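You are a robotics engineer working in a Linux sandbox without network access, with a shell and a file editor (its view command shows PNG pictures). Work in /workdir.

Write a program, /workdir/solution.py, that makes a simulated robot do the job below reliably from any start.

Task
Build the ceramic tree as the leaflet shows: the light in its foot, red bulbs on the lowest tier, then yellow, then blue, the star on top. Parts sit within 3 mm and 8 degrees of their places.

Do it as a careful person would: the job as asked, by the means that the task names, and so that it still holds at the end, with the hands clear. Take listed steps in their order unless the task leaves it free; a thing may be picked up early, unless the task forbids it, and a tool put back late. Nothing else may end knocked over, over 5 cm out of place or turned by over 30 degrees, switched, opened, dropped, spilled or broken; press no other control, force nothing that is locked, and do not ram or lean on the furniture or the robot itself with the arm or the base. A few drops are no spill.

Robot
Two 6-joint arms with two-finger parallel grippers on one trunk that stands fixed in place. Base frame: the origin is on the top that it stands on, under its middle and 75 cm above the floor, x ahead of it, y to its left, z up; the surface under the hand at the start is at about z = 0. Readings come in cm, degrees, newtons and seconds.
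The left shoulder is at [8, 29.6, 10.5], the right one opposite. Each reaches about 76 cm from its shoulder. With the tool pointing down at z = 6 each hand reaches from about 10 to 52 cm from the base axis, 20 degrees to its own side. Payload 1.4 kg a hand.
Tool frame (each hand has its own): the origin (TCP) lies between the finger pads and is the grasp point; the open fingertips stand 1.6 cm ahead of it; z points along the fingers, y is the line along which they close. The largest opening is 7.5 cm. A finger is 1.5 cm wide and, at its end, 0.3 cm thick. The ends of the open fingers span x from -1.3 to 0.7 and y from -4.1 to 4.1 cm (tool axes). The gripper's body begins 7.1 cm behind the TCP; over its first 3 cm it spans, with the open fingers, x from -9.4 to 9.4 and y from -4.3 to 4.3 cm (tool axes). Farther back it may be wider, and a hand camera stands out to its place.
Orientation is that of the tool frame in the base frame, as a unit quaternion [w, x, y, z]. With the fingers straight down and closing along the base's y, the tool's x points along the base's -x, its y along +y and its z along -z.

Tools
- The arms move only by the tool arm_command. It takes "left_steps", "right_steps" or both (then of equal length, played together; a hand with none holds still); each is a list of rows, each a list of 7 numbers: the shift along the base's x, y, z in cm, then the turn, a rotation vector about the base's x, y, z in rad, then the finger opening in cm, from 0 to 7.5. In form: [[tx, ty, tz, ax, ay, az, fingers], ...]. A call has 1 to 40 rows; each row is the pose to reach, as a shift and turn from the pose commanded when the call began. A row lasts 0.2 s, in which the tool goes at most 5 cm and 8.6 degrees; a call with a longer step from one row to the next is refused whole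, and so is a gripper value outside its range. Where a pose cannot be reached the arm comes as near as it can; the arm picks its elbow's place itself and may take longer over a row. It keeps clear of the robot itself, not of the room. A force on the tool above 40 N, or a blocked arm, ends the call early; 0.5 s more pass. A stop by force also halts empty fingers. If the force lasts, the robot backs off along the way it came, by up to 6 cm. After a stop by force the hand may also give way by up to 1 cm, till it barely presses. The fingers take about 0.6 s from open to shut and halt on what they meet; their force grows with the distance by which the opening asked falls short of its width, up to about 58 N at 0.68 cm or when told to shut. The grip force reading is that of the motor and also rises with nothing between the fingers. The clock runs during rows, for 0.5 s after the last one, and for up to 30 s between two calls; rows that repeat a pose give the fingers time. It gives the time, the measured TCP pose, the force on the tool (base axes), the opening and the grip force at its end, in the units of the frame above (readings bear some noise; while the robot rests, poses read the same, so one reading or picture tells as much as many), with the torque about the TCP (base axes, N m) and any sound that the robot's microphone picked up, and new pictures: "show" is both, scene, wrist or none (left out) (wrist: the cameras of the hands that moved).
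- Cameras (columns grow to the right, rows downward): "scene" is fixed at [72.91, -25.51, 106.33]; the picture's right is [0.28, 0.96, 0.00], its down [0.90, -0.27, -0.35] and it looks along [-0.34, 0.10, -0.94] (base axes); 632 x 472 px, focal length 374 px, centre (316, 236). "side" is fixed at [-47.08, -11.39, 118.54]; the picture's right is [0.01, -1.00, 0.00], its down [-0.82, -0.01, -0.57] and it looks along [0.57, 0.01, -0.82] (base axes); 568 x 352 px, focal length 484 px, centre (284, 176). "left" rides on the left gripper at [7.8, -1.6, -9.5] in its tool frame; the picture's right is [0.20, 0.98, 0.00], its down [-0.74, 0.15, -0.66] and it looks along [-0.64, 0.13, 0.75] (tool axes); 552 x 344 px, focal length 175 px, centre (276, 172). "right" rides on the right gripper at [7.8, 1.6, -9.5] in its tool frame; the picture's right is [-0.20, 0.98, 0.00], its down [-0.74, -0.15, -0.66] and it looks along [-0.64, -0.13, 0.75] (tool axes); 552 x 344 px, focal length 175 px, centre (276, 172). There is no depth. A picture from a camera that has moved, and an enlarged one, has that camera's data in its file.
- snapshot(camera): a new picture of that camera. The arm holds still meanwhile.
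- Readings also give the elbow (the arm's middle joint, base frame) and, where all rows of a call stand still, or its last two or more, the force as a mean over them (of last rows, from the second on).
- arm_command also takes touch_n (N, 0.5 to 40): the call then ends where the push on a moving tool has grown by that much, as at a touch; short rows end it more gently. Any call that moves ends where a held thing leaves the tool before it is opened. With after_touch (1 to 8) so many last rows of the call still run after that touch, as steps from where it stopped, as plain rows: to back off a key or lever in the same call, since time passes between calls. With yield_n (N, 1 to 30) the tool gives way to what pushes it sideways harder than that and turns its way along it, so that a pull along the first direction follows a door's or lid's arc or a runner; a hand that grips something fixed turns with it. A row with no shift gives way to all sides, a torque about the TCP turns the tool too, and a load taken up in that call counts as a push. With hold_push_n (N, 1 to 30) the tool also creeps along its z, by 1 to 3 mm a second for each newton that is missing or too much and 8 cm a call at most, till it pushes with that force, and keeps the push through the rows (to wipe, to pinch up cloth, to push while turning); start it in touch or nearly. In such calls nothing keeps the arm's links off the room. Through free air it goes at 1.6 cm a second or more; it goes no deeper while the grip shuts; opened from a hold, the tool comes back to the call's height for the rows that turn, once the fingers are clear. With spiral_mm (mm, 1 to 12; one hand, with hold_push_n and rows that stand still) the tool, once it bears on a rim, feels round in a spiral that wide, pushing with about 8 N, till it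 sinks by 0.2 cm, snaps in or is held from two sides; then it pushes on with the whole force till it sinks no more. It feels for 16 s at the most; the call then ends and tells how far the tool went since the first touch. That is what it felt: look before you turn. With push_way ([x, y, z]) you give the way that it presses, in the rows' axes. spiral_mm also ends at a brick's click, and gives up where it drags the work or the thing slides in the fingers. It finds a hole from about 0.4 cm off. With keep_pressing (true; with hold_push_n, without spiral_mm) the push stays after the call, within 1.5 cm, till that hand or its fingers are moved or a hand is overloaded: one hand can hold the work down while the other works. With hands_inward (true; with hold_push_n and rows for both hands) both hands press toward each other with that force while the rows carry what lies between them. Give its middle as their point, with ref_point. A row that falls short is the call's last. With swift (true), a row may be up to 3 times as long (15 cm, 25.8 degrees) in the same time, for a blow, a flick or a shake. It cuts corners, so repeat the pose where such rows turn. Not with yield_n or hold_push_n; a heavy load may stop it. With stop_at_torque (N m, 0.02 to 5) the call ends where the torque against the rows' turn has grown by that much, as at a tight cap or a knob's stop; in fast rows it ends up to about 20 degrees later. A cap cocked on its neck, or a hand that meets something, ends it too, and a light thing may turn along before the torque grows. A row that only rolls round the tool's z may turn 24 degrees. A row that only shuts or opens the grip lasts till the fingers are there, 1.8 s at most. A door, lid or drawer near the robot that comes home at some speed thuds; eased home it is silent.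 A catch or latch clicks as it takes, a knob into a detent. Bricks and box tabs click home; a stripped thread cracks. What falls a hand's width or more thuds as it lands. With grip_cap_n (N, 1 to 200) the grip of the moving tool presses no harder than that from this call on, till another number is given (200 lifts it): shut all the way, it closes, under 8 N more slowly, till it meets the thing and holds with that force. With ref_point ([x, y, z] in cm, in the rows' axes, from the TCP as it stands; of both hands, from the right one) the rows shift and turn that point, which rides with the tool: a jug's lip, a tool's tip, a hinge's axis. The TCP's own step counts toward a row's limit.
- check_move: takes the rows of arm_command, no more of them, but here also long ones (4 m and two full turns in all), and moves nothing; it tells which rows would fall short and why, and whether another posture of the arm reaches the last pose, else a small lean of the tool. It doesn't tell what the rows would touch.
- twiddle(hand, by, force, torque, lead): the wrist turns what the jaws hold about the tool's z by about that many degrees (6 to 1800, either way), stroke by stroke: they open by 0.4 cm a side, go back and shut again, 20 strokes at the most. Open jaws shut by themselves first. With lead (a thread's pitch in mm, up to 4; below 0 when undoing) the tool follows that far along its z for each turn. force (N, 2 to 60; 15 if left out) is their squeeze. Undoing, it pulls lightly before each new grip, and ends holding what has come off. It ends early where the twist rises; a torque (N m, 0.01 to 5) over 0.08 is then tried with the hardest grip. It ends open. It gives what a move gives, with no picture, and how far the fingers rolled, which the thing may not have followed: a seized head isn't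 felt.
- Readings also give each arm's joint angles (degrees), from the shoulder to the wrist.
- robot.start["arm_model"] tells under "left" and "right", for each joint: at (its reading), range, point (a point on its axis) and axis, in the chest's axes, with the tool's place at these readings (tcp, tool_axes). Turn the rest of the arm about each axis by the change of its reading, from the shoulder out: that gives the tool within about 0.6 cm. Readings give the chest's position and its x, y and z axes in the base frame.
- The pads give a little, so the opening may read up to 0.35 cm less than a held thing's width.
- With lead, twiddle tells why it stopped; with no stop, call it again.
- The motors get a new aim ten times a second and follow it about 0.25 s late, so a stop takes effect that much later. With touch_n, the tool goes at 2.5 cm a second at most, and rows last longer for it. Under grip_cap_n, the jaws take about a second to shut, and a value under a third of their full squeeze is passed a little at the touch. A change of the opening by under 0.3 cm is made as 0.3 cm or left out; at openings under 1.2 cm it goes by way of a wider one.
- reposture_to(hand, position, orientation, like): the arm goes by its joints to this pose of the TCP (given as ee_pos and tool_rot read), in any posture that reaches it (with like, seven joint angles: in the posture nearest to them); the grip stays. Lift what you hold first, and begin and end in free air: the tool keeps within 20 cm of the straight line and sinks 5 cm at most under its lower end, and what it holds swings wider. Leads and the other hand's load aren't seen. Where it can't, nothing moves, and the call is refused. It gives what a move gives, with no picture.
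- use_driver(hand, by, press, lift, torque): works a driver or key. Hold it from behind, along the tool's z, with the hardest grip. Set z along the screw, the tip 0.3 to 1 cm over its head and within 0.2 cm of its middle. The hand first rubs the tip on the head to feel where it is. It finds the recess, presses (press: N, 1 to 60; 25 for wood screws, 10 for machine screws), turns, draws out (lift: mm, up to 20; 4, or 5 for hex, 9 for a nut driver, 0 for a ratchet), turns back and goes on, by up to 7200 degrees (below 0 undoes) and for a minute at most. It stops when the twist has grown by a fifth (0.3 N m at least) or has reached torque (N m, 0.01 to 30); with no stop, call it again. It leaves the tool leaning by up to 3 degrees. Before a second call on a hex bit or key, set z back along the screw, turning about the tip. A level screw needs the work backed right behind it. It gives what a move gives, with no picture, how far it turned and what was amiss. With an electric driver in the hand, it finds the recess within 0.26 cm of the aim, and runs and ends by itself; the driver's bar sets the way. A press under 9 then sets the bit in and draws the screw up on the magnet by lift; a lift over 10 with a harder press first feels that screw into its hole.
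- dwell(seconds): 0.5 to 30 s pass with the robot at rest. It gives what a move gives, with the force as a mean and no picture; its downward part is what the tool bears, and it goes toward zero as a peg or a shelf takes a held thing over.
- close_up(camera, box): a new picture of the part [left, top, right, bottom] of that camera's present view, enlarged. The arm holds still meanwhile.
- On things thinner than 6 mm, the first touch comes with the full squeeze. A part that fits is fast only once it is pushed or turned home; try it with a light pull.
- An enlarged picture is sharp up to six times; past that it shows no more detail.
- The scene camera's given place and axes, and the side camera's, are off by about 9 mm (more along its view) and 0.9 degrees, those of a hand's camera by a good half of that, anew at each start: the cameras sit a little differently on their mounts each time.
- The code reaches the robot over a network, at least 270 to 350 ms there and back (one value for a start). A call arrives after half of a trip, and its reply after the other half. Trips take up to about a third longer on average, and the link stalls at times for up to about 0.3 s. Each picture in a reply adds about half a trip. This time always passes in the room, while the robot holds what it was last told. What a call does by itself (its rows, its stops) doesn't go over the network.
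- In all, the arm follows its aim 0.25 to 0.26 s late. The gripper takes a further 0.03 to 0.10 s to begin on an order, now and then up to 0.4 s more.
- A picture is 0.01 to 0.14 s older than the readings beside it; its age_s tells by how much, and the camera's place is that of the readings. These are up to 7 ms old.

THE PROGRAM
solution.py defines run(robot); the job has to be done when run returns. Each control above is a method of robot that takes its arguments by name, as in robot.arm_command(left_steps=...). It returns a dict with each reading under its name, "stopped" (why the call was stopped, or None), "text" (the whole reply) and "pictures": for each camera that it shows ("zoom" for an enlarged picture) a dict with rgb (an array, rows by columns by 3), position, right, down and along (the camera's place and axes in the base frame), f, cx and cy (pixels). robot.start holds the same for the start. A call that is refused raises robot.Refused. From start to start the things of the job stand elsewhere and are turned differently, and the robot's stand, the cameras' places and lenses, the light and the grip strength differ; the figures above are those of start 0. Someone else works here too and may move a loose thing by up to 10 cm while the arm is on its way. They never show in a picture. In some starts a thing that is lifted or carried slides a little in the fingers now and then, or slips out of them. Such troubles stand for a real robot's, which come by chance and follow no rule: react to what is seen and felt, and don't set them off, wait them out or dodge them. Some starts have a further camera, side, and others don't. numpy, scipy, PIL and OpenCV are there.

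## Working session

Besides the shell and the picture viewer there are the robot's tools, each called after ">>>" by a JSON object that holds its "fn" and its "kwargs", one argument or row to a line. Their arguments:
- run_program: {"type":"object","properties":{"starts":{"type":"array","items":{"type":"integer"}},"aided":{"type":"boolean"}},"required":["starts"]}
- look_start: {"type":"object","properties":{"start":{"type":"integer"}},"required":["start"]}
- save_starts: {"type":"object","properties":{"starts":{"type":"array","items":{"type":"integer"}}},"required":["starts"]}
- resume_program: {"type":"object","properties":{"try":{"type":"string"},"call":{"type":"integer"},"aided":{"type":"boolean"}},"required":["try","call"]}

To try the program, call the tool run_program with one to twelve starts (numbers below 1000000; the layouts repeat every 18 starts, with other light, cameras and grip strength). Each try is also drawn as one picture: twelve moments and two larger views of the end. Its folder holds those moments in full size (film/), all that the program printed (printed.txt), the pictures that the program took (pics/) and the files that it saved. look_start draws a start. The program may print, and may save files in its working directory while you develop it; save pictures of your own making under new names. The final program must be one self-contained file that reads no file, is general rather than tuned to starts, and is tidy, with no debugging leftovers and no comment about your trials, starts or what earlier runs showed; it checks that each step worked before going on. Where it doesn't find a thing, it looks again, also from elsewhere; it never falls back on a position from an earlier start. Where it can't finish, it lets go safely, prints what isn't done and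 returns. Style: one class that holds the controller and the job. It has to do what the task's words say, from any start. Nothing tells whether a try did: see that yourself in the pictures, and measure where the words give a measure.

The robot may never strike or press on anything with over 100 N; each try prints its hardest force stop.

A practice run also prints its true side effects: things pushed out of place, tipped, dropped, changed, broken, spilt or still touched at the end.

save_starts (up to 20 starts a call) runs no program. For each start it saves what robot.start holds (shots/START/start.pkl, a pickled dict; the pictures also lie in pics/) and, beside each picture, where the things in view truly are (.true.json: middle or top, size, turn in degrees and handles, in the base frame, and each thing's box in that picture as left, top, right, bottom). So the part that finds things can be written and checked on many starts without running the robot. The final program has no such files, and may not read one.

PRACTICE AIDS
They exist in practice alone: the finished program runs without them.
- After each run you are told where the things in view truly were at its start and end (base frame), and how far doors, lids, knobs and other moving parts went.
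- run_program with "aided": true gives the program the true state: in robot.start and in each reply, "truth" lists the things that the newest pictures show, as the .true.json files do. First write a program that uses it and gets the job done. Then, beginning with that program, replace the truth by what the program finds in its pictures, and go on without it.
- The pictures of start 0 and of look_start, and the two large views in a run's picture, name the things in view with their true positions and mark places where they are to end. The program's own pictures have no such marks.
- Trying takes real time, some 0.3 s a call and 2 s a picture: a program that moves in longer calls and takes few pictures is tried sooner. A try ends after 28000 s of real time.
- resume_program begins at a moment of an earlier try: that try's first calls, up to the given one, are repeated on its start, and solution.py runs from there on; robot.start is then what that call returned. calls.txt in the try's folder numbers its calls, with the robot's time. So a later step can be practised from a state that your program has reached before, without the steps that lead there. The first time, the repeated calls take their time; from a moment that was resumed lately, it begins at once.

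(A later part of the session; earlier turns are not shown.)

```bash
cd /workdir; ls; ls dev; wc -l dev/p*.py; tail -20 runs/020_start5/dbg.txt; echo; tail -20 runs/020_start6/dbg.txt; cat solution.py
```

```text
dev
mont.py
pics
runs
shots
solution.py
start0
tmp
P.pkl
P2.pkl
P3.pkl
V.pkl
V2.pkl
V3.pkl
__pycache__
base.py
basefit.py
build.sh
cal0.py
cal1.py
cal13.pkl
ck.py
col0.py
crop.py
ed.py
feas.py
final.sh
fing0.py
fit0.py
fit2.py
fit2v.py
fr0.py
fr1.py
fr2.py
fr3.py
fr4.py
fyaw.py
harness.py
kin.py
layouts.py
leaf0.py
leaf1.py
leaf2.py
leaf3.py
lost.py
mast.py
mast2.py
mis.py
mv0.py
mv1.py
mv2.py
ortho.py
ov.py
p1_geom.py
p2_things.py
p3_filter.py
p4_vision.py
p5_motion.py
p6_job.py
p7_plan.py
p8_hands.py
p9_job.py
rep3.sh
replay.py
rexp.py
rexp.sh
seg.sh
sfit.py
sfit_fing.py
sfit_fing2.py
sfit_parts.py
sfit_parts2.py
shapes0.py
sitecost.py
stack.py
stub.sh
sview.py
t_off.py
t_start.py
tips.py
tree.py
  363 dev/p1_geom.py
  255 dev/p2_things.py
  222 dev/p3_filter.py
  296 dev/p4_vision.py
  173 dev/p5_motion.py
   96 dev/p6_job.py
   97 dev/p7_plan.py
  183 dev/p8_hands.py
  153 dev/p9_job.py
 1838 total
  35    56     light [ 42.39 -18.95   0.01] yaw 0 tilt 0.0 seen 9 sd [0.1  0.41 0.41]
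  35    56     star [24.69  3.11  0.7 ] yaw 90 tilt 0.5 seen 7 sd [0.98 0.39 0.41]
  35    56     yellow bulb [ 49.3  -14.63  -0.  ] yaw 0 tilt 0.1 seen 7 sd [0.1  0.41 0.43]
  35    56     yellow bulb [46.73 -3.37 -0.  ] yaw -0 tilt 0.0 seen 7 sd [0.1  0.41 0.42]
  35    56     yellow bulb [52.88 -3.3  -0.  ] yaw -0 tilt 0.1 seen 7 sd [0.1  0.42 0.43]
  35    56     yellow bulb [32.18 11.65 -0.  ] yaw 0 tilt 0.3 seen 9 sd [0.1  0.43 0.4 ]
  35    56     red bulb [ 32.31 -13.97  -0.  ] yaw 0 tilt 0.1 seen 5 sd [0.1  0.41 0.4 ]
  35    56     red bulb [29.66 -9.08 -0.  ] yaw 0 tilt 0.2 seen 6 sd [0.1  0.41 0.39]
  35    56     red bulb [20.75 -7.98 -0.  ] yaw 0 tilt 0.2 seen 4 sd [0.1  0.41 0.39]
  35    56     blue bulb [56.63 17.91  0.  ] yaw 0 tilt 0.1 seen 6 sd [0.1  0.45 0.45]
  35    56     board [24.74  3.09  0.02] yaw -0 tilt 0.0 seen 13 sd [0.35 0.41 0.39]
  35    56     medium tier [80.5  11.13  0.  ] yaw 41 tilt 0.0 seen 5 sd [0.39 0.44 0.55]
  35    56     red bulb [42.35  9.76  0.  ] yaw -0 tilt 0.1 seen 7 sd [0.1  0.43 0.41]
  35    56     blue bulb [ 57.97 -15.21   0.  ] yaw 0 tilt 0.1 seen 4 sd [0.1  0.42 0.45]
  35    56     large tier [ 79.47 -15.89  -0.  ] yaw 13 tilt 0.0 seen 2 sd [0.39 0.45 0.52]
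  35    56     blue bulb [ 5.38 14.11  0.6 ] yaw 147 tilt 91.1 seen 0 sd [4.97 0.12 0.52]
  35    56     blue bulb [13.38  4.55 -0.  ] yaw 0 tilt 0.1 seen 2 sd [0.1  0.42 0.39]
  35    56     left [ 0.14  0.52 -0.27  0.98 -0.69 -1.21] sd [0.49 0.74 0.82 0.68 0.36 0.45] base [ 0.01  0.08  0.   -0.11  0.05 -0.04] cam [ 0.06 -0.22 -0.15 -0.17  0.17 -0.7 ]
  35    56     right [-0.52  1.1   0.42  1.96 -0.36  0.88] sd [0.41 0.62 0.89 0.66 0.41 0.33] base [ 0.11  0.2   0.    0.38 -0.29  0.05] cam [ 0.15  0.22  0.18 -0.34 -0.48 -0.22]
  35    56 END robot time 51 clock 55

  38    64     yellow bulb [30.27 18.91 -0.  ] yaw 0 tilt 0.1 seen 6 sd [0.1  0.44 0.42]
  38    64     yellow bulb [14.36 13.62 -0.  ] yaw 0 tilt 0.2 seen 7 sd [0.1  0.43 0.41]
  38    64     red bulb [29.68 12.46 -0.  ] yaw -0 tilt 0.1 seen 6 sd [0.1  0.43 0.41]
  38    64     red bulb [24.14 25.02  0.  ] yaw 0 tilt 0.1 seen 6 sd [0.1  0.46 0.42]
  38    64     red bulb [ 7.54 -7.11 -0.  ] yaw 0 tilt 0.1 seen 3 sd [0.1  0.42 0.4 ]
  38    64     blue bulb [33.16 10.14  0.59] yaw -87 tilt 90.2 seen 6 sd [4.97 0.07 0.42]
  38    64     blue bulb [56.89  9.28  0.  ] yaw 0 tilt 0.1 seen 8 sd [0.1  0.42 0.46]
  38    64     board [23.65  3.37  0.03] yaw 0 tilt 0.0 seen 15 sd [0.35 0.41 0.39]
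  38    64     medium tier [67.77 13.39 -0.  ] yaw 82 tilt 0.0 seen 7 sd [0.37 0.48 0.45]
  38    64     foot [51.64 -0.68 -0.01] yaw -0 tilt 0.0 seen 13 sd [32.14  0.4   0.44]
  38    64     light [ 58.59 -12.65   0.01] yaw -0 tilt 0.0 seen 8 sd [0.1  0.4  0.46]
  38    64     yellow bulb [64.3  -0.21 -0.  ] yaw -0 tilt 0.1 seen 4 sd [0.1  0.41 0.48]
  38    64     blue bulb [ 48.13 -15.2   -0.  ] yaw -0 tilt 0.0 seen 2 sd [0.1  0.4  0.44]
  38    64     blue bulb [24.68 17.37 -0.  ] yaw -0 tilt 0.1 seen 4 sd [0.1  0.44 0.42]
  38    64     red bulb [ 7.97 15.9  -0.  ] yaw 0 tilt 0.1 seen 3 sd [0.1  0.44 0.42]
  38    64     yellow bulb [27.59 -5.56 -0.  ] yaw -0 tilt 0.1 seen 4 sd [0.1 0.4 0.4]
  38    64     large tier [78.65 -9.32  0.  ] yaw 14 tilt 0.0 seen 0 sd [0.5  0.45 0.54]
  38    64     left [0.35 0.8  0.88 3.32 1.67 0.05] sd [0.43 0.8  1.15 0.69 0.44 0.31] base [0.05 0.07 0.   0.47 0.47 0.08] cam [ 0.07 -0.19  0.12  0.57  0.11  0.03]
  38    64     right [ 0.72  0.51  0.27  3.86  0.74 -0.26] sd [0.44 0.57 0.79 0.67 0.37 0.36] base [ 0.    0.18  0.    0.38 -0.06 -0.06] cam [ 0.09 -0.01 -0.42 -0.12  0.12 -0.81]
  38    64 END robot time 60 clock 65
import sys; sys.path.insert(0,'/workdir/dev')
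from harness import *
def body(D):
    D.attempt(D.explore); D.checkpoint()
    for k in ('large tier','medium tier'):
        t=D.one(k); D.log('GRIPS',k,D.first_grips(t).min(1))
        if not np.isfinite(D.first_grips(t).min()): D.attempt(D.haul,t); D.attempt(D.recover)
    for a in D.arms: D.attempt(D.park,a)
def run(robot): session(robot,body)
```

```bash
cd /workdir; cat dev/p1_geom.py dev/p2_things.py dev/p3_filter.py
```

```text
"""Builds the ceramic tree of the leaflet with two soft arms and their cameras.

Every part is a set of convex solids whose outline is fitted to the pictures.  One
Kalman filter holds the places of the parts together with the errors of the arms and
cameras, so that a held part can be steered into its seat by sight.  Lengths are in cm.
"""
import itertools
from types import SimpleNamespace

import cv2
import numpy as np
from scipy.spatial import ConvexHull
from scipy.spatial.transform import Rotation

DEG = np.pi / 180
Z = np.array([0.0, 0.0, 1.0])


# ---------------------------------------------------------------- rigid motions

def shift(x=0.0, y=0.0, z=0.0):
    """Translations as 4x4 matrices; the arguments may be arrays."""
    place = np.stack(np.broadcast_arrays(x, y, z), -1)
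    out = np.tile(np.eye(4), place.shape[:-1] + (1, 1))
    out[..., :3, 3] = place
    return out


def turn(axis, angle):
    """Rotations about axis 0, 1 or 2 as 4x4 matrices; the angle may be an array."""
    a, b = (axis + 1) % 3, (axis + 2) % 3
    out = np.tile(np.eye(4), np.shape(angle) + (1, 1))
    out[..., a, a] = out[..., b, b] = np.cos(angle)
    out[..., b, a] = np.sin(angle)
    out[..., a, b] = -np.sin(angle)
    return out


def inverse(pose):
    out = pose.copy()
    out[..., :3, :3] = np.swapaxes(pose[..., :3, :3], -1, -2)
    out[..., :3, 3:] = -out[..., :3, :3] @ pose[..., :3, 3:]
    return out


def apply(pose, points):
    """Points (n, 3) carried by one pose or by each of many."""
    return np.asarray(points, float) @ np.swapaxes(pose[..., :3, :3], -1, -2) + pose[..., None, :3, 3]


def motion(twist):
    """The pose of a rotation vector followed by a translation."""
    out = shift(*twist[3:])
    out[:3, :3] = Rotation.from_rotvec(twist[:3]).as_matrix()
    return out


def twist_of(pose):
    return np.r_[Rotation.from_matrix(pose[:3, :3]).as_rotvec(), pose[:3, 3]]


def adjoint(pose):
    """Carries a twist from the pose's own frame into the outer one."""
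    out = np.kron(np.eye(2), pose[:3, :3])
    out[3:, :3] = np.cross(pose[:3, 3], pose[:3, :3].T).T
    return out


def length(vectors):
    return np.linalg.norm(vectors, axis=-1)


def wrap(angle, period=2 * np.pi):
    return (angle + period / 2) % period - period / 2


def yaw_of(pose):
    return np.arctan2(pose[..., 1, 0], pose[..., 0, 0])


def attitude(heading, tilt):
    """The tool pointing down, then tilted toward the heading; its camera trails behind."""
    return turn(2, heading) @ turn(1, np.pi - np.asarray(tilt))


# ---------------------------------------------------------------- arm kinematics

UPPER_ARM, FOREARM, FOREARM_RISE, WRIST = 26.4, 24.5, 6.0, 7.4
SHOULDER, FLANGE = (2.0, 0.0, 10.5), (16.63, 0.0, -4.4)
JOINT_RANGE = np.array([[-145, -60, 14.5, -88, -88, -118], [145, 118, 160, 88, 88, 118]]) * DEG
JOINT_AXES = ((2, 1), (1, 1), (1, 1), (1, 1), (2, -1), (0, 1))
JOINT_LAG = np.array([0.2, 0.38, 0.46, 0.32, 0.27, 0.26]) * DEG


def links(base, joints):
    """Frames of the six joints and of the tool, shaped (..., 7, 4, 4)."""
    steps = (base, shift(*SHOULDER), shift(z=UPPER_ARM) @ turn(1, -np.pi / 2),
             shift(FOREARM, 0, FOREARM_RISE), shift(WRIST), shift())
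    frames, frame = [], np.eye(4)
    for k, (step, (axis, sign)) in enumerate(zip(steps, JOINT_AXES)):
        frame = frame @ step @ turn(axis, sign * joints[..., k])
        frames.append(frame)
    frames.append(frame @ shift(*FLANGE) @ turn(1, np.pi / 2))
    return np.stack(frames, -3)


def tool_pose(base, joints):
    return links(base, joints)[..., 6, :, :]


def solve_joints(base, pose):
    """Elbow-up joint angles for tool poses; a pose out of reach gives a straight elbow."""
    flange = inverse(base) @ pose @ turn(1, -np.pi / 2) @ inverse(shift(*FLANGE))
    centre = flange[..., :3, 3]
    swing = np.arctan2(centre[..., 1], centre[..., 0])
    local = turn(2, -swing) @ flange
    side = -np.arcsin(np.clip(local[..., 1, 0], -1, 1))
    pitch = np.arctan2(-local[..., 2, 0], local[..., 0, 0])
    rest = turn(2, side) @ turn(1, -pitch) @ local
    out = length(centre[..., :2]) - WRIST * np.cos(pitch) - SHOULDER[0]
    up = centre[..., 2] + WRIST * np.sin(pitch) - SHOULDER[2]
    span, lower = np.hypot(out, up), np.hypot(FOREARM, FOREARM_RISE)

    def corner(a, b, opposite):
        return np.arccos(np.clip((a * a + b * b - opposite * opposite) / (2 * a * b), -1, 1))

    shoulder = np.arctan2(out, up) - corner(UPPER_ARM, span, lower)
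    elbow = np.pi - corner(UPPER_ARM, lower, span) + np.arctan2(FOREARM_RISE, FOREARM)
    wrist = wrap(pitch - shoulder - elbow + np.pi / 2)
    return np.stack([swing, shoulder, elbow, wrist, side, np.arctan2(rest[..., 2, 1], rest[..., 1, 1])], -1)


def joint_margin(joints):
    return np.minimum(joints - JOINT_RANGE[0], JOINT_RANGE[1] - joints).min(-1)


def spaced(base, path, step, angle):
    """Joint angles along a path such that the tool goes at most step cm and that angle between two."""
    run = np.r_[0, np.cumsum(abs(np.diff(path, axis=0)).max(1) + 1e-9)]
    marks = np.linspace(0, run[-1], 20 + int(run[-1] / (2 * DEG)))
    poses = tool_pose(base, np.stack([np.interp(marks, run, column) for column in np.transpose(path)], 1))
    moves = inverse(poses[:-1]) @ poses[1:]
    effort = np.maximum(length(moves[:, :3, 3]) / step, Rotation.from_matrix(moves[:, :3, :3]).magnitude() / angle)
    effort = np.r_[0, np.cumsum(effort + 1e-9)]
    marks = np.interp(np.linspace(0, effort[-1], int(effort[-1]) + 2), effort, marks)
    return np.stack([np.interp(marks, run, column) for column in np.transpose(path)], 1)


# ---------------------------------------------------------------- convex solids

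def solid(corners, paint=None, blur=0.02, axis=None):
    """The hull of some corners.  A painted solid's outline is tracked, true to within blur.

    axis is the (x, y) of the upright line about which a round solid looks the same when turned.
    """
    corners = np.asarray(corners, float)
    centre = (corners.min(0) + corners.max(0)) / 2
    planes = np.unique(ConvexHull(corners).equations.round(5), axis=0)
    return SimpleNamespace(corners=corners, planes=planes, centre=centre, paint=paint, blur=blur, axis=axis,
                           radius=length(corners - centre).max())


def lathe(profile, paint=None, blur=0.02, at=(0.0, 0.0), sides=28):
    """A solid of revolution about z from (radius, height) pairs."""
    angles = (np.arange(sides) + 0.5) * 2 * np.pi / sides
    grow = np.sqrt(2) if sides == 4 else 1 + (np.pi / sides) ** 2 / 3
    return solid([(at[0] + r * grow * np.cos(a), at[1] + r * grow * np.sin(a), z)
                  for r, z in profile for a in angles], paint, blur, None if sides == 4 else at)


def disc(radius, z, paint, blur=0.02, **shape):
    return lathe([(radius, z - 0.01), (radius, z)], paint, blur, **shape)


def box(xs, ys, zs, paint=None, blur=0.02):
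    return solid(list(itertools.product(xs, ys, zs)), paint, blur)


def rod(start, end, radius):
    cube = np.array(list(itertools.product((-0.6, 0.6), repeat=3)))
    ball = radius * np.vstack([cube, np.eye(3), -np.eye(3)])
    return solid(np.vstack([ball + start, ball + end]))


def cast(eye, rays, scene):
    """How far along each ray the first solid of the scene [(pose, solids)] lies, and its paint."""
    depth, paint = np.full(len(rays), np.inf), np.full(len(rays), '', object)
    units = rays / length(rays)[:, None]
    for pose, solids in scene:
        origin, local = (eye - pose[:3, 3]) @ pose[:3, :3], units @ pose[:3, :3]
        for piece in solids:
            toward = piece.centre - origin
            near = np.flatnonzero(toward @ toward - (local @ toward) ** 2 < piece.radius ** 2)
            if not len(near):
                continue
            slope = local[near] @ piece.planes[:, :3].T
            reach = -(piece.planes[:, :3] @ origin + piece.planes[:, 3]) / np.where(slope == 0, 1e-12, slope)
            enter = np.where(slope < 0, reach, -np.inf).max(1)
            hit = (enter > 0) & (enter < np.where(slope < 0, np.inf, reach).min(1)) & (enter < depth[near])
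            depth[near[hit]], paint[near[hit]] = enter[hit], piece.paint
    return depth, paint


# ---------------------------------------------------------------- outlines in pictures

# Weights on red, green and blue that make a paint brighter than what lies around it.
PAINTS = {'red': (1.0, -1.25, 0.0), 'yellow': (0.5, 0.4, -1.5), 'blue': (-0.7, -0.3, 1.1),
          'green': (-1.2, 1.2, 0.0), 'white': (0.0, 0.0, 1.0), 'dark': (-0.45, -0.35, -0.2),
          'grey': (-1.2, 0.0, 1.6), 'crease': (0.6, 0.9, 0.5), 'finger': (-0.45, -0.35, -0.2)}
# Pixels by which a glossy paint's edge shows inside its true outline.
SHEEN = {'red': 0.5, 'yellow': 0.5, 'blue': 0.35, 'dark': 0.35, 'white': -0.1}


def project(picture, points):
    """Pixels of points given in the camera's frame."""
    return picture['f'] * points[..., :2] / np.maximum(points[..., 2:], 1e-3) + (picture['cx'], picture['cy'])


def unproject(picture, pixels):
    flat = (np.asarray(pixels, float) - (picture['cx'], picture['cy'])) / picture['f']
    return np.concatenate([flat, np.ones_like(flat[..., :1])], -1)


def in_frame(picture, pixels, border=0.0):
    size = np.array(picture['rgb'].shape[1::-1])
    return ((pixels > border) & (pixels < size - border)).all(-1)


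def sample(image, pixels):
    """Bilinear look-up at an (n, m, 2) array of pixels."""
    return cv2.remap(image, (pixels - 0.5).astype(np.float32), None, cv2.INTER_LINEAR,
                     borderMode=cv2.BORDER_REPLICATE)


def outline(picture, pose, solids, scene):
    """The visible outline of painted solids at a pose; pose and scene are in the camera's frame."""
    rows = []
    for number, piece in enumerate(solids):
        corners = apply(pose, piece.corners)
        if piece.paint is None or corners[:, 2].min() < 1:
            continue
        pixels = project(picture, corners)
        first = cv2.convexHull(pixels.astype(np.float32), returnPoints=False)[:, 0]
        second = np.roll(first, -1)
        sides = pixels[second] - pixels[first]
        run = np.r_[0, np.cumsum(length(sides))]
        count = int(np.clip(run[-1] / 5, 8, 70))
        along = (np.arange(count) + 0.5) * run[-1] / count
        k = np.searchsorted(run, along) - 1
        share = (along - run[k]) / (run[k + 1] - run[k])
        point = piece.corners[first[k]] + share[:, None] * (piece.corners[second[k]] - piece.corners[first[k]])
        normal = sides[k, ::-1] * (1, -1) / length(sides[k])[:, None]
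        lever = point[:, :2] if piece.axis is None else np.tile(piece.axis, (count, 1))
        rows.append(np.c_[point, normal, np.full(count, number), lever])
    rows = np.vstack(rows) if rows else np.empty((0, 8))
    paint = np.array([piece.paint for piece in solids], object)[rows[:, 5].astype(int)]
    points = apply(pose, rows[:, :3])
    pixels = project(picture, points)
    beside = pixels + rows[:, 3:5] * np.maximum(1.0, 0.06 * picture['f'] / points[:, 2:])
    depth, behind = cast(np.zeros(3), unproject(picture, beside), scene + [(pose, solids)])
    free = depth - length(points) > np.where(behind == 'finger', 1.0, -0.25)
    keep = in_frame(picture, pixels, 3) & free & ((behind != paint) | (paint == 'crease'))
    unsigned = (paint == 'crease') | ((paint == 'white') & np.equal(behind, None))
    rows, paint = rows[keep], paint[keep]
    return SimpleNamespace(points=rows[:, :3], normals=rows[:, 3:5], levers=rows[:, 6:], pixels=pixels[keep],
                           paint=paint, scale=picture['f'] / points[keep, 2], unsigned=unsigned[keep],
                           blur=np.array([piece.blur for piece in solids])[rows[:, 5].astype(int)],
                           weights=np.array([PAINTS[p] for p in paint]).reshape(-1, 3))


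def find_edges(image, edge, reach):
    """For each outline point the offset in pixels of the best step along its normal, and its height."""
    steps = np.arange(-np.ceil(reach.max()) - 2, np.ceil(reach.max()) + 2.1, 0.5)
    along = edge.normals[:, ::-1] * (1, -1)
    places = edge.pixels[:, None] + edge.normals[:, None] * steps[:, None]
    colours = sum(sample(image, places + side * along[:, None]) for side in (-1, 0, 1)) / 3
    profile = np.einsum('nkc,nc->nk', colours, edge.weights)
    fall = profile[:, :-4] - profile[:, 4:]
    fall[edge.unsigned] = abs(fall[edge.unsigned])
    steps = steps[2:-2]
    peak = (fall[:, 1:-1] >= fall[:, :-2]) & (fall[:, 1:-1] >= fall[:, 2:])
    best = (np.sqrt(np.maximum(fall[:, 1:-1], 0)) * peak
            * np.exp(-0.7 * (steps[1:-1] / reach[:, None]) ** 2)).argmax(1) + 1
    before, height, after = (fall[np.arange(len(best)), best + k] for k in (-1, 0, 1))
    fine = np.clip(0.5 * (before - after) / np.minimum(before - 2 * height + after, -1e-6), -0.5, 0.5)
    return steps[best] + 0.5 * fine + [SHEEN.get(paint, 0) for paint in edge.paint], height


def edge_rates(picture, pose, edge, directions=None):
    """Pixels by which each outline point moves along its normal per unit twist of the body."""
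    directions = edge.normals if directions is None else np.tile(directions, (len(edge.points), 1))
    points = apply(pose, edge.points)
    pull = np.c_[directions, -(directions * points[:, :2]).sum(1) / points[:, 2]] * edge.scale[:, None]
    pull = pull @ pose[:3, :3]
    spin = edge.levers[:, 0] * pull[:, 1] - edge.levers[:, 1] * pull[:, 0]
    return np.c_[np.cross(edge.points, pull)[:, :2], spin, pull]


def sweep_outline(picture, pose, spread, solids, scene, planes):
    """Tries poses on a grid within the spread (a covariance); gives the best and its score.

    planes keeps the smoothed colour planes of the picture from one call to the next.
    """
    edge = outline(picture, pose, solids, scene)
    if len(edge.points) < 10:
        return pose, 0.0
    values, vectors = np.linalg.eigh(spread)
    root = vectors * np.sqrt(np.maximum(values, 0))
    flow = np.stack([edge_rates(picture, pose, edge, way) @ root for way in np.eye(2)], 1)
    values, vectors = np.linalg.eigh(np.einsum('nia,nib->ab', flow, flow) / len(flow))
    root, flow, sigma = root @ vectors, flow @ vectors, np.sqrt(np.maximum(values, 1e-9))
    finest = 1.4 ** np.round(np.log(max(1.0, 0.13 * edge.scale.mean())) / np.log(1.4))
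    centre, limits = np.zeros(6), np.where(sigma > 0.1 * sigma[-1], 3.6 * sigma, 0)
    while True:
        step = finest
        while np.prod(2 * np.floor(limits / step) + 1) > 5000:
            step *= 1.4
        counts = (limits / step).astype(int)
        grid = centre + (np.indices(2 * counts + 1).reshape(6, -1).T - counts) * step / sigma
        grid = grid[(grid ** 2).sum(1) < max(14, centre @ centre + 1)]
        total, count = np.zeros(len(grid)), 6.0
        for paint in set(edge.paint):
            if (paint, step) not in planes:
                plane = picture['rgb'].astype(np.float32) @ np.float32(PAINTS[paint])
                planes[paint, step] = cv2.GaussianBlur(plane, (0, 0), 0.6 * step)
< truncated lines 326-544 >
...est, host) for host in MODELS for guest in MODELS[host].seats]
KIT = ['foot'] + [guest for guest, host in STEPS for _ in MODELS[host].seats[guest]]


# ---------------------------------------------------------------- the robot's shape

# A finger by stations along it: z, x of its front and back edge, thickness.
FINGER = np.array([(1.21, 0.74, -0.28, 0.28), (1.0, 0.72, -0.55, 0.32), (-0.05, 0.7, -1.7, 0.53),
                   (-1.44, 0.74, -2.84, 0.76), (-5.4, 0.73, -6.04, 2.42)])
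PINCH = np.array([0.15, 0.0, 0.8])
GRIPPER = [box((-9.4, 0.8), (-4.6, 4.6), (-8.5, -5.4)), rod((-4.4, 0, -9), (-4.4, 0, -19), 3.6)]
LIMBS = [[lathe([(5.0, 0), (5.0, 14)], sides=8)], [rod((0, 0, 0), (0, 0, UPPER_ARM), 4.2)],
         [rod((0, 0, 0), (4, 0, FOREARM_RISE), 4.2), rod((4, 0, FOREARM_RISE), (FOREARM, 0, FOREARM_RISE), 3.8)],
         [rod((0, 0, 0), (WRIST, 0, 0), 4.5)]]
STAND = [lathe([(4.8, 0), (4.8, 5.5)], sides=12), rod((0, 0, 5), (-19, 0, 59), 2.8),
         rod((-16, -4, 68), (-16, 4, 68), 7.0)] + [box((2.4, 9.6), (y - 10, y + 10), (0, 0.6)) for y in (-30, 30)]

# The arms keep this far from the stand and from each other's base.
KEEP_OUT = STAND + [lathe([(6.0, 0), (6.0, 7.5)], sides=12), rod((0, 0, 5), (-19, 0, 59), 4.0)]
PLINTH = [lathe([(9.5, 0), (9.5, 12)], sides=12)]


def fingers(opening):
    return [solid([(x, side * (opening / 2 + y), z) for z, front, back, thickness in stations
                   for x in (front, back) for y in (0.028 - 0.043 * z, thickness)], 'finger', blur)
            for side in (-1, 1) for stations, blur in ((FINGER[:4], 0.02), (FINGER[3:], 0.05))]


def hand_balls(opening, lens):
    """Balls (x, y, z, radius) that cover the hand, the bulky parts with some room to spare."""
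    finger = [(0.6, 1.07, 0.14), (-0.2, 1.07, 0.14), (0.55, 0.55, 0.2), (-0.85, 0.5, 0.2), (0.45, -0.05, 0.27),
              (-1.45, -0.1, 0.27), (0.35, -1.44, 0.4), (-1.05, -1.44, 0.4), (-2.45, -1.44, 0.4), (0.1, -3.0, 0.8),
              (-1.7, -3.2, 0.8), (-3.5, -3.2, 0.8), (-0.2, -4.8, 1.2), (-2.6, -4.8, 1.2), (-5.0, -4.9, 1.2)]
    return np.array([(x, side * (opening / 2 + r), z, r) for x, z, r in finger for side in (-1, 1)]
                    + [(x, y, -7.0, 2.1) for x in (-7.9, -4.4, -0.7) for y in (-3.2, 0, 3.2)]
                    + [(-4.4, 0, z, 4.6) for z in (-10.5, -14, -18)]
                    + [(*(lens + (0.3, 0, -0.3)), 2.5), (4.0, lens[1] / 2, -10.5, 1.8)])


def limb_balls(frames):
    """Centres of balls of 5.5 cm radius along the upper arm, the forearm and the wrist."""
    return np.concatenate([apply(frames[:, 1], np.outer((12, 19, UPPER_ARM), Z)),
                           apply(frames[:, 2], [(x, 0, FOREARM_RISE) for x in (4, 11, 18, FOREARM)]),
                           frames[:, None, 4, :3, 3]], 1)


def part_balls(part):
    """Balls that fill a part, in its own frame."""
    radius = min(part.radius, 1.2)
    reach = part.radius - radius
    rings = [(r * np.cos(a), r * np.sin(a), radius, radius)
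             for r, angles in ((reach, TURNS[::2]), (reach / 2, TURNS[::4])) if r > 0.5 for a in angles]
    return np.array(rings + [(0, 0, z, radius) for z in (radius, part.height - radius)])


def gaps(centres, radii, pose, solids, horizon):
    """For each row of balls the least gap to some solids, up to the horizon."""
    local = apply(inverse(pose), centres)
    least = np.full(local.shape[:-1], float(horizon))
    for piece in solids:
        rough = length(local - piece.centre) - piece.radius - radii
        near = rough < least
        if near.any():
            exact = (local[near] @ piece.planes[:, :3].T + piece.planes[:, 3]).max(1) - radii[near.nonzero()[-1]]
            least[near] = np.minimum(least[near], np.maximum(rough[near], exact))
    return least.min(-1)


def grasp(part, pose, tilt):
    """The tool's poses on a part at some poses, tilted from the part's axis about the line along which it closes."""
    tips = np.array([(x, 0, z) for z, *edges, _ in FINGER[:3] for x in edges])
    hold = attitude(0, tilt) @ shift(*-PINCH)
    tool = pose @ shift(z=part.grip - apply(hold, tips)[..., 2].min(-1)) @ hold
    floor = np.maximum(apply(pose, part.corners)[..., 2].min(-1), 0) + 0.25
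    return shift(z=np.maximum(floor - apply(tool, tips)[..., 2].min(-1), 0)) @ tool


# ---------------------------------------------------------------- the builder

SLOTS = 56
LEG = 6.0
PRESS, HAUL = 3.0, 10.0
ANYWHERE = 40.0
TILTS = np.arange(-90, 91, 7.5) * DEG
JOINT_OFFSET = np.array([1.2, 1.5, 1.5, 3.0, 1.5, 3.0]) * DEG
JOINT_PLAY, DRIFT = 0.12 * DEG, 0.06 * DEG
BASE_LEAN, BASE_OFFSET = turn(1, -0.8 * DEG), (0.3 * DEG, 0.5 * DEG, 0.0, 0.6, 0.6, 0.3)
GROUND = np.array([(x, y, 1.0) for x in range(-8, 86, 4) for y in range(-72, 73, 4)])


def spread_of(tilt, yaw, across, along):
    """The covariance of a twist from deviations in degrees and cm, about and along x, y and z."""
    return np.diag([tilt * DEG, tilt * DEG, yaw * DEG, across, across, along]) ** 2


def slack(part, tilt, slide):
    """The covariance of a part that may have pivoted and slid between the fingers."""
    carry = adjoint(shift(z=part.grip + 0.4))
    return carry @ spread_of(tilt, tilt / 2 if part.period else 0.1, slide, slide) @ carry.T


def cheapest(legs):
    return min((leg for leg in legs if leg and np.isfinite(leg.cost)), key=lambda leg: leg.cost, default=None)


def picture_pose(picture):
    pose = shift(*picture['position'])
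    pose[:3, :3] = Rotation.from_matrix(np.c_[picture['right'], picture['down'], picture['along']]).as_matrix()
    return pose


def reading_pose(reply, name):
    pose = shift(*reply[name + '_ee_pos'])
    pose[:3, :3] = Rotation.from_quat(np.roll(reply[name + '_tool_rot'], -1)).as_matrix()
    return pose


class TreeBuilder:
    """Keeps an estimate of the scene, steers the arms by it and does the job.

    A step that goes wrong raises RuntimeError; the job then recovers and plans anew.
    """

    def __init__(self, robot):
        self.robot = robot
        self.spread = np.zeros((6 * SLOTS, 6 * SLOTS))
        self.arms, self.cameras, self.things = [], [], []
        self.dice = np.random.default_rng(0)
        self.places, self.last_loss = [(6.0, -30.0), (6.0, 30.0)], (30.0, 0.0)
        for name, side in (('left', 1), ('right', -1)):
            self.add_arm(name, side)
        for name, picture in robot.start['pictures'].items():
            arm = next((arm for arm in self.arms if arm.name == name), None)
            given = inverse(reading_pose(robot.start, name)) @ picture_pose(picture) if arm else picture_pose(picture)
            camera = self.add(self.cameras, given, spread_of(0.4, 0.4, 0.4, 0.8) * (1 if arm else 5), arm,
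                              name=name, given=given.copy(), picture=picture, gains=white_balance(picture['rgb']))
            if arm:
                arm.camera = camera
                self.read_picture(arm, picture)

    # ------------------------------------------------------------ the estimate

    def add(self, group, pose, spread, parent=None, **traits):
        """Takes a body into the filter; its pose is told in its parent's frame."""
        taken = {body.slot + k for body in self.arms + self.cameras + self.things for k in range(body.own.shape[1])}
        slot = min(set(range(6 * SLOTS)) - taken)
        body = SimpleNamespace(identity=object(), slot=slot, pose=pose, parent=parent, own=np.eye(6, len(spread)),
                               **traits)
        self.spread[self.span(body)] = self.spread[:, self.span(body)] = 0
        self.loosen(body, spread)
        group.append(body)
        return body

    def add_arm(self, name, side):
        """An arm's errors are lasting and passing ones of its joints, and those of its base's pose."""
        mount = shift(6.0, 30.0 * side)
        reading = solve_joints(mount, reading_pose(self.robot.start, name))
        spread = np.diag(np.r_[JOINT_OFFSET, [JOINT_PLAY] * 6, BASE_OFFSET] ** 2)
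        arm = self.add(self.arms, None, spread, name=name, mount=mount, errors=np.zeros(18), reading=reading,
                       command=reading.copy(), rest=reading, sag=np.zeros(6), barred=[], held=None, opening=7.5,
                       sums=np.eye(6, 7) * (0, 0, 0, 0.1, 0.1, 0.1, 0))
        self.read(arm, self.robot.start)

    def add_thing(self, kind, pose, spread):
        return self.add(self.things, pose, spread, kind=kind, model=MODELS[kind], solids=MODELS[kind].solids,
                        seat=None, sightings=0, failures=0)

    def forget(self, thing):
        for guest in self.guests(thing):
            self.forget(guest)
        self.things.remove(thing)

    def lose(self, thing):
        """Forgets a part that has gone, but for the place from which to seek it."""
        self.last_loss = self.world(thing)[:2, 3]
        self.forget(thing)

    def guests(self, host):
        return [thing for thing in self.things if thing.parent is host]

    def root(self, thing):
        """The thing at the bottom of a stack."""
        return self.root(thing.parent) if thing.parent in self.things else thing

    def one(self, kind):
        """The best known thing of a kind, or None."""
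        return max((thing for thing in self.things if thing.kind == kind), default=None,
                   key=lambda thing: (thing.seat is not None, len(self.guests(thing)), thing.sightings))

    @staticmethod
    def span(body):
        return slice(body.slot, body.slot + body.own.shape[1])

    def world(self, body):
        return np.eye(4) if body is None else self.world(body.parent) @ body.pose

    def rates(self, body):
        """How a body's pose, in its own frame, depends on the filter's errors."""
        if body is None:
            return np.zeros((6, 6 * SLOTS))
        rates = adjoint(inverse(body.pose)) @ self.rates(body.parent)
        rates[:, self.span(body)] += body.own
        return rates

    def relation(self, frame, body):
        """A body's pose in another's frame, with its rates and its covariance."""
        pose = inverse(self.world(frame)) @ self.world(body)
        rates = self.rates(body) - adjoint(inverse(pose)) @ self.rates(frame)
        return pose, rates, rates @ self.spread @ rates.T

    def loosen(self, body, spread):
        self.spread[self.span(body), self.span(body)] += spread

    def nudge(self, body, twist):
        """Moves a body's estimate; its errors turn along with its frame."""
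        step = motion(twist)
        body.pose = body.pose @ step
        back = np.kron(np.eye(2), step[:3, :3].T)
        self.spread[self.span(body)] = back @ self.spread[self.span(body)]
        self.spread[:, self.span(body)] = self.spread[:, self.span(body)] @ back.T

    def absorb(self, rates, spread, change, information):
        """The Kalman step, from the change that a picture has made to one relative pose."""
        cross = self.spread @ rates.T
        step = cross @ np.linalg.solve(spread, change)
        self.spread -= cross @ np.linalg.solve(np.eye(6) + information @ spread, information) @ cross.T
        self.spread = (self.spread + self.spread.T) / 2
        for arm in self.arms:
            arm.errors += step[self.span(arm)]
            self.refresh(arm)
        for body in self.cameras + self.things:
            self.nudge(body, step[self.span(body)])

    def rehome(self, thing, parent, pose, kept, spread):
        """Hands a thing over to a new parent at a new pose; the kept projection of its error stays."""
        rates = kept @ self.relation(parent, thing)[1]
        self.spread[self.span(thing)] = rates @ self.spread
        self.spread[:, self.span(thing)] = self.spread @ rates.T
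        thing.parent, thing.pose = parent, pose
        self.loosen(thing, spread)

    def take_over(self, arm, thing):
        """Makes a part that the fingers have closed on, and so centred, a part of the hand."""
        pose = self.relation(arm, thing)[0]
        pose[1, 3] -= apply(pose, [Z * thing.model.grip])[0, 1]
        self.rehome(thing, arm, pose, np.eye(6), slack(thing.model, 3, 0.07))
        arm.held = thing

    def hand_over(self, thing, host, seat):
        """Takes a part that was let go of to be near its seat."""
        self.rehome(thing, host, seat, np.zeros((6, 6)), spread_of(3, 3 if thing.model.period else 0.1, 0.15, 0.3))

    def measure(self, frame, body, offset, noise):
        """Takes in that a body lies by a twist off its estimate in another's frame, true to within some noise."""
        _, rates, spread = self.relation(frame, body)
        self.absorb(rates, spread, spread @ np.linalg.solve(spread + noise, offset), np.linalg.inv(noise))

    def pin(self, thing, seat):
        """Counts on a part's being in its seat, within the play that it has there."""
        play = spread_of(2 if thing.model.pegged else 0.4, 3, 0.04 if thing.parent else 1.0, 0.03)
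        self.measure(thing.parent, thing, twist_of(inverse(thing.pose) @ seat), play)

    def doubt(self, frame, body):
        """How well a body's place in another's frame is known, in cm."""
        return np.sqrt(np.trace(self.relation(frame, body)[2][3:, 3:]))

    def refresh(self, arm):
        arm.joints = arm.reading + arm.errors[:6] + arm.errors[6:12]
        arm.base = arm.mount @ BASE_LEAN @ motion(arm.errors[12:])
        arm.frames = links(arm.base, arm.joints)
        arm.pose = arm.frames[6]
        axes = np.array([sign * frame[:3, axis] for frame, (axis, sign) in zip(arm.frames, JOINT_AXES)])
        screws = np.c_[axes, np.cross(arm.frames[:6, :3, 3], axes)].T
        arm.own = adjoint(inverse(arm.pose)) @ np.c_[screws, screws, adjoint(arm.base)]

    def track(self, arm, pose):
        """Takes in a reading of the tool; the farther a joint has moved, the less its error is known."""
        reading = solve_joints(arm.mount, pose)
        moved = abs(reading - arm.reading)
        kept = np.r_[np.ones(6), np.exp(-(moved + 0.2 * moved.max()) / (4 * DEG)), np.ones(6)]
        self.spread[self.span(arm)] *= kept[:, None]
        self.spread[:, self.span(arm)] *= kept
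        self.loosen(arm, np.diag((1 - kept ** 2) * JOINT_PLAY ** 2 + (np.arange(18) < 6) * moved.max() * DRIFT ** 2))
        arm.reading, arm.errors = reading, arm.errors * kept
        self.refresh(arm)

    def read(self, arm, reply):
        arm.told, arm.width = reading_pose(reply, arm.name), reply[arm.name + '_grip_width']
        arm.solids = fingers(max(arm.width, 0.0)) + GRIPPER
        self.track(arm, arm.told)

    def read_picture(self, arm, picture):
        """Takes in a hand camera's place, which is steadier than the tool's reading but off by a constant shift."""
        seen, rows = picture_pose(picture), np.c_[arm.told[:3, :3], np.eye(3)]
        arm.sums += rows.T @ np.c_[rows, seen[:3, 3] - arm.told[:3, 3]]
        arm.camera.given[:3, 3], offset = np.linalg.solve(arm.sums[:, :6], arm.sums[:, 6]).reshape(2, 3)
        self.track(arm, shift(*-offset) @ seen @ inverse(arm.camera.given))
```

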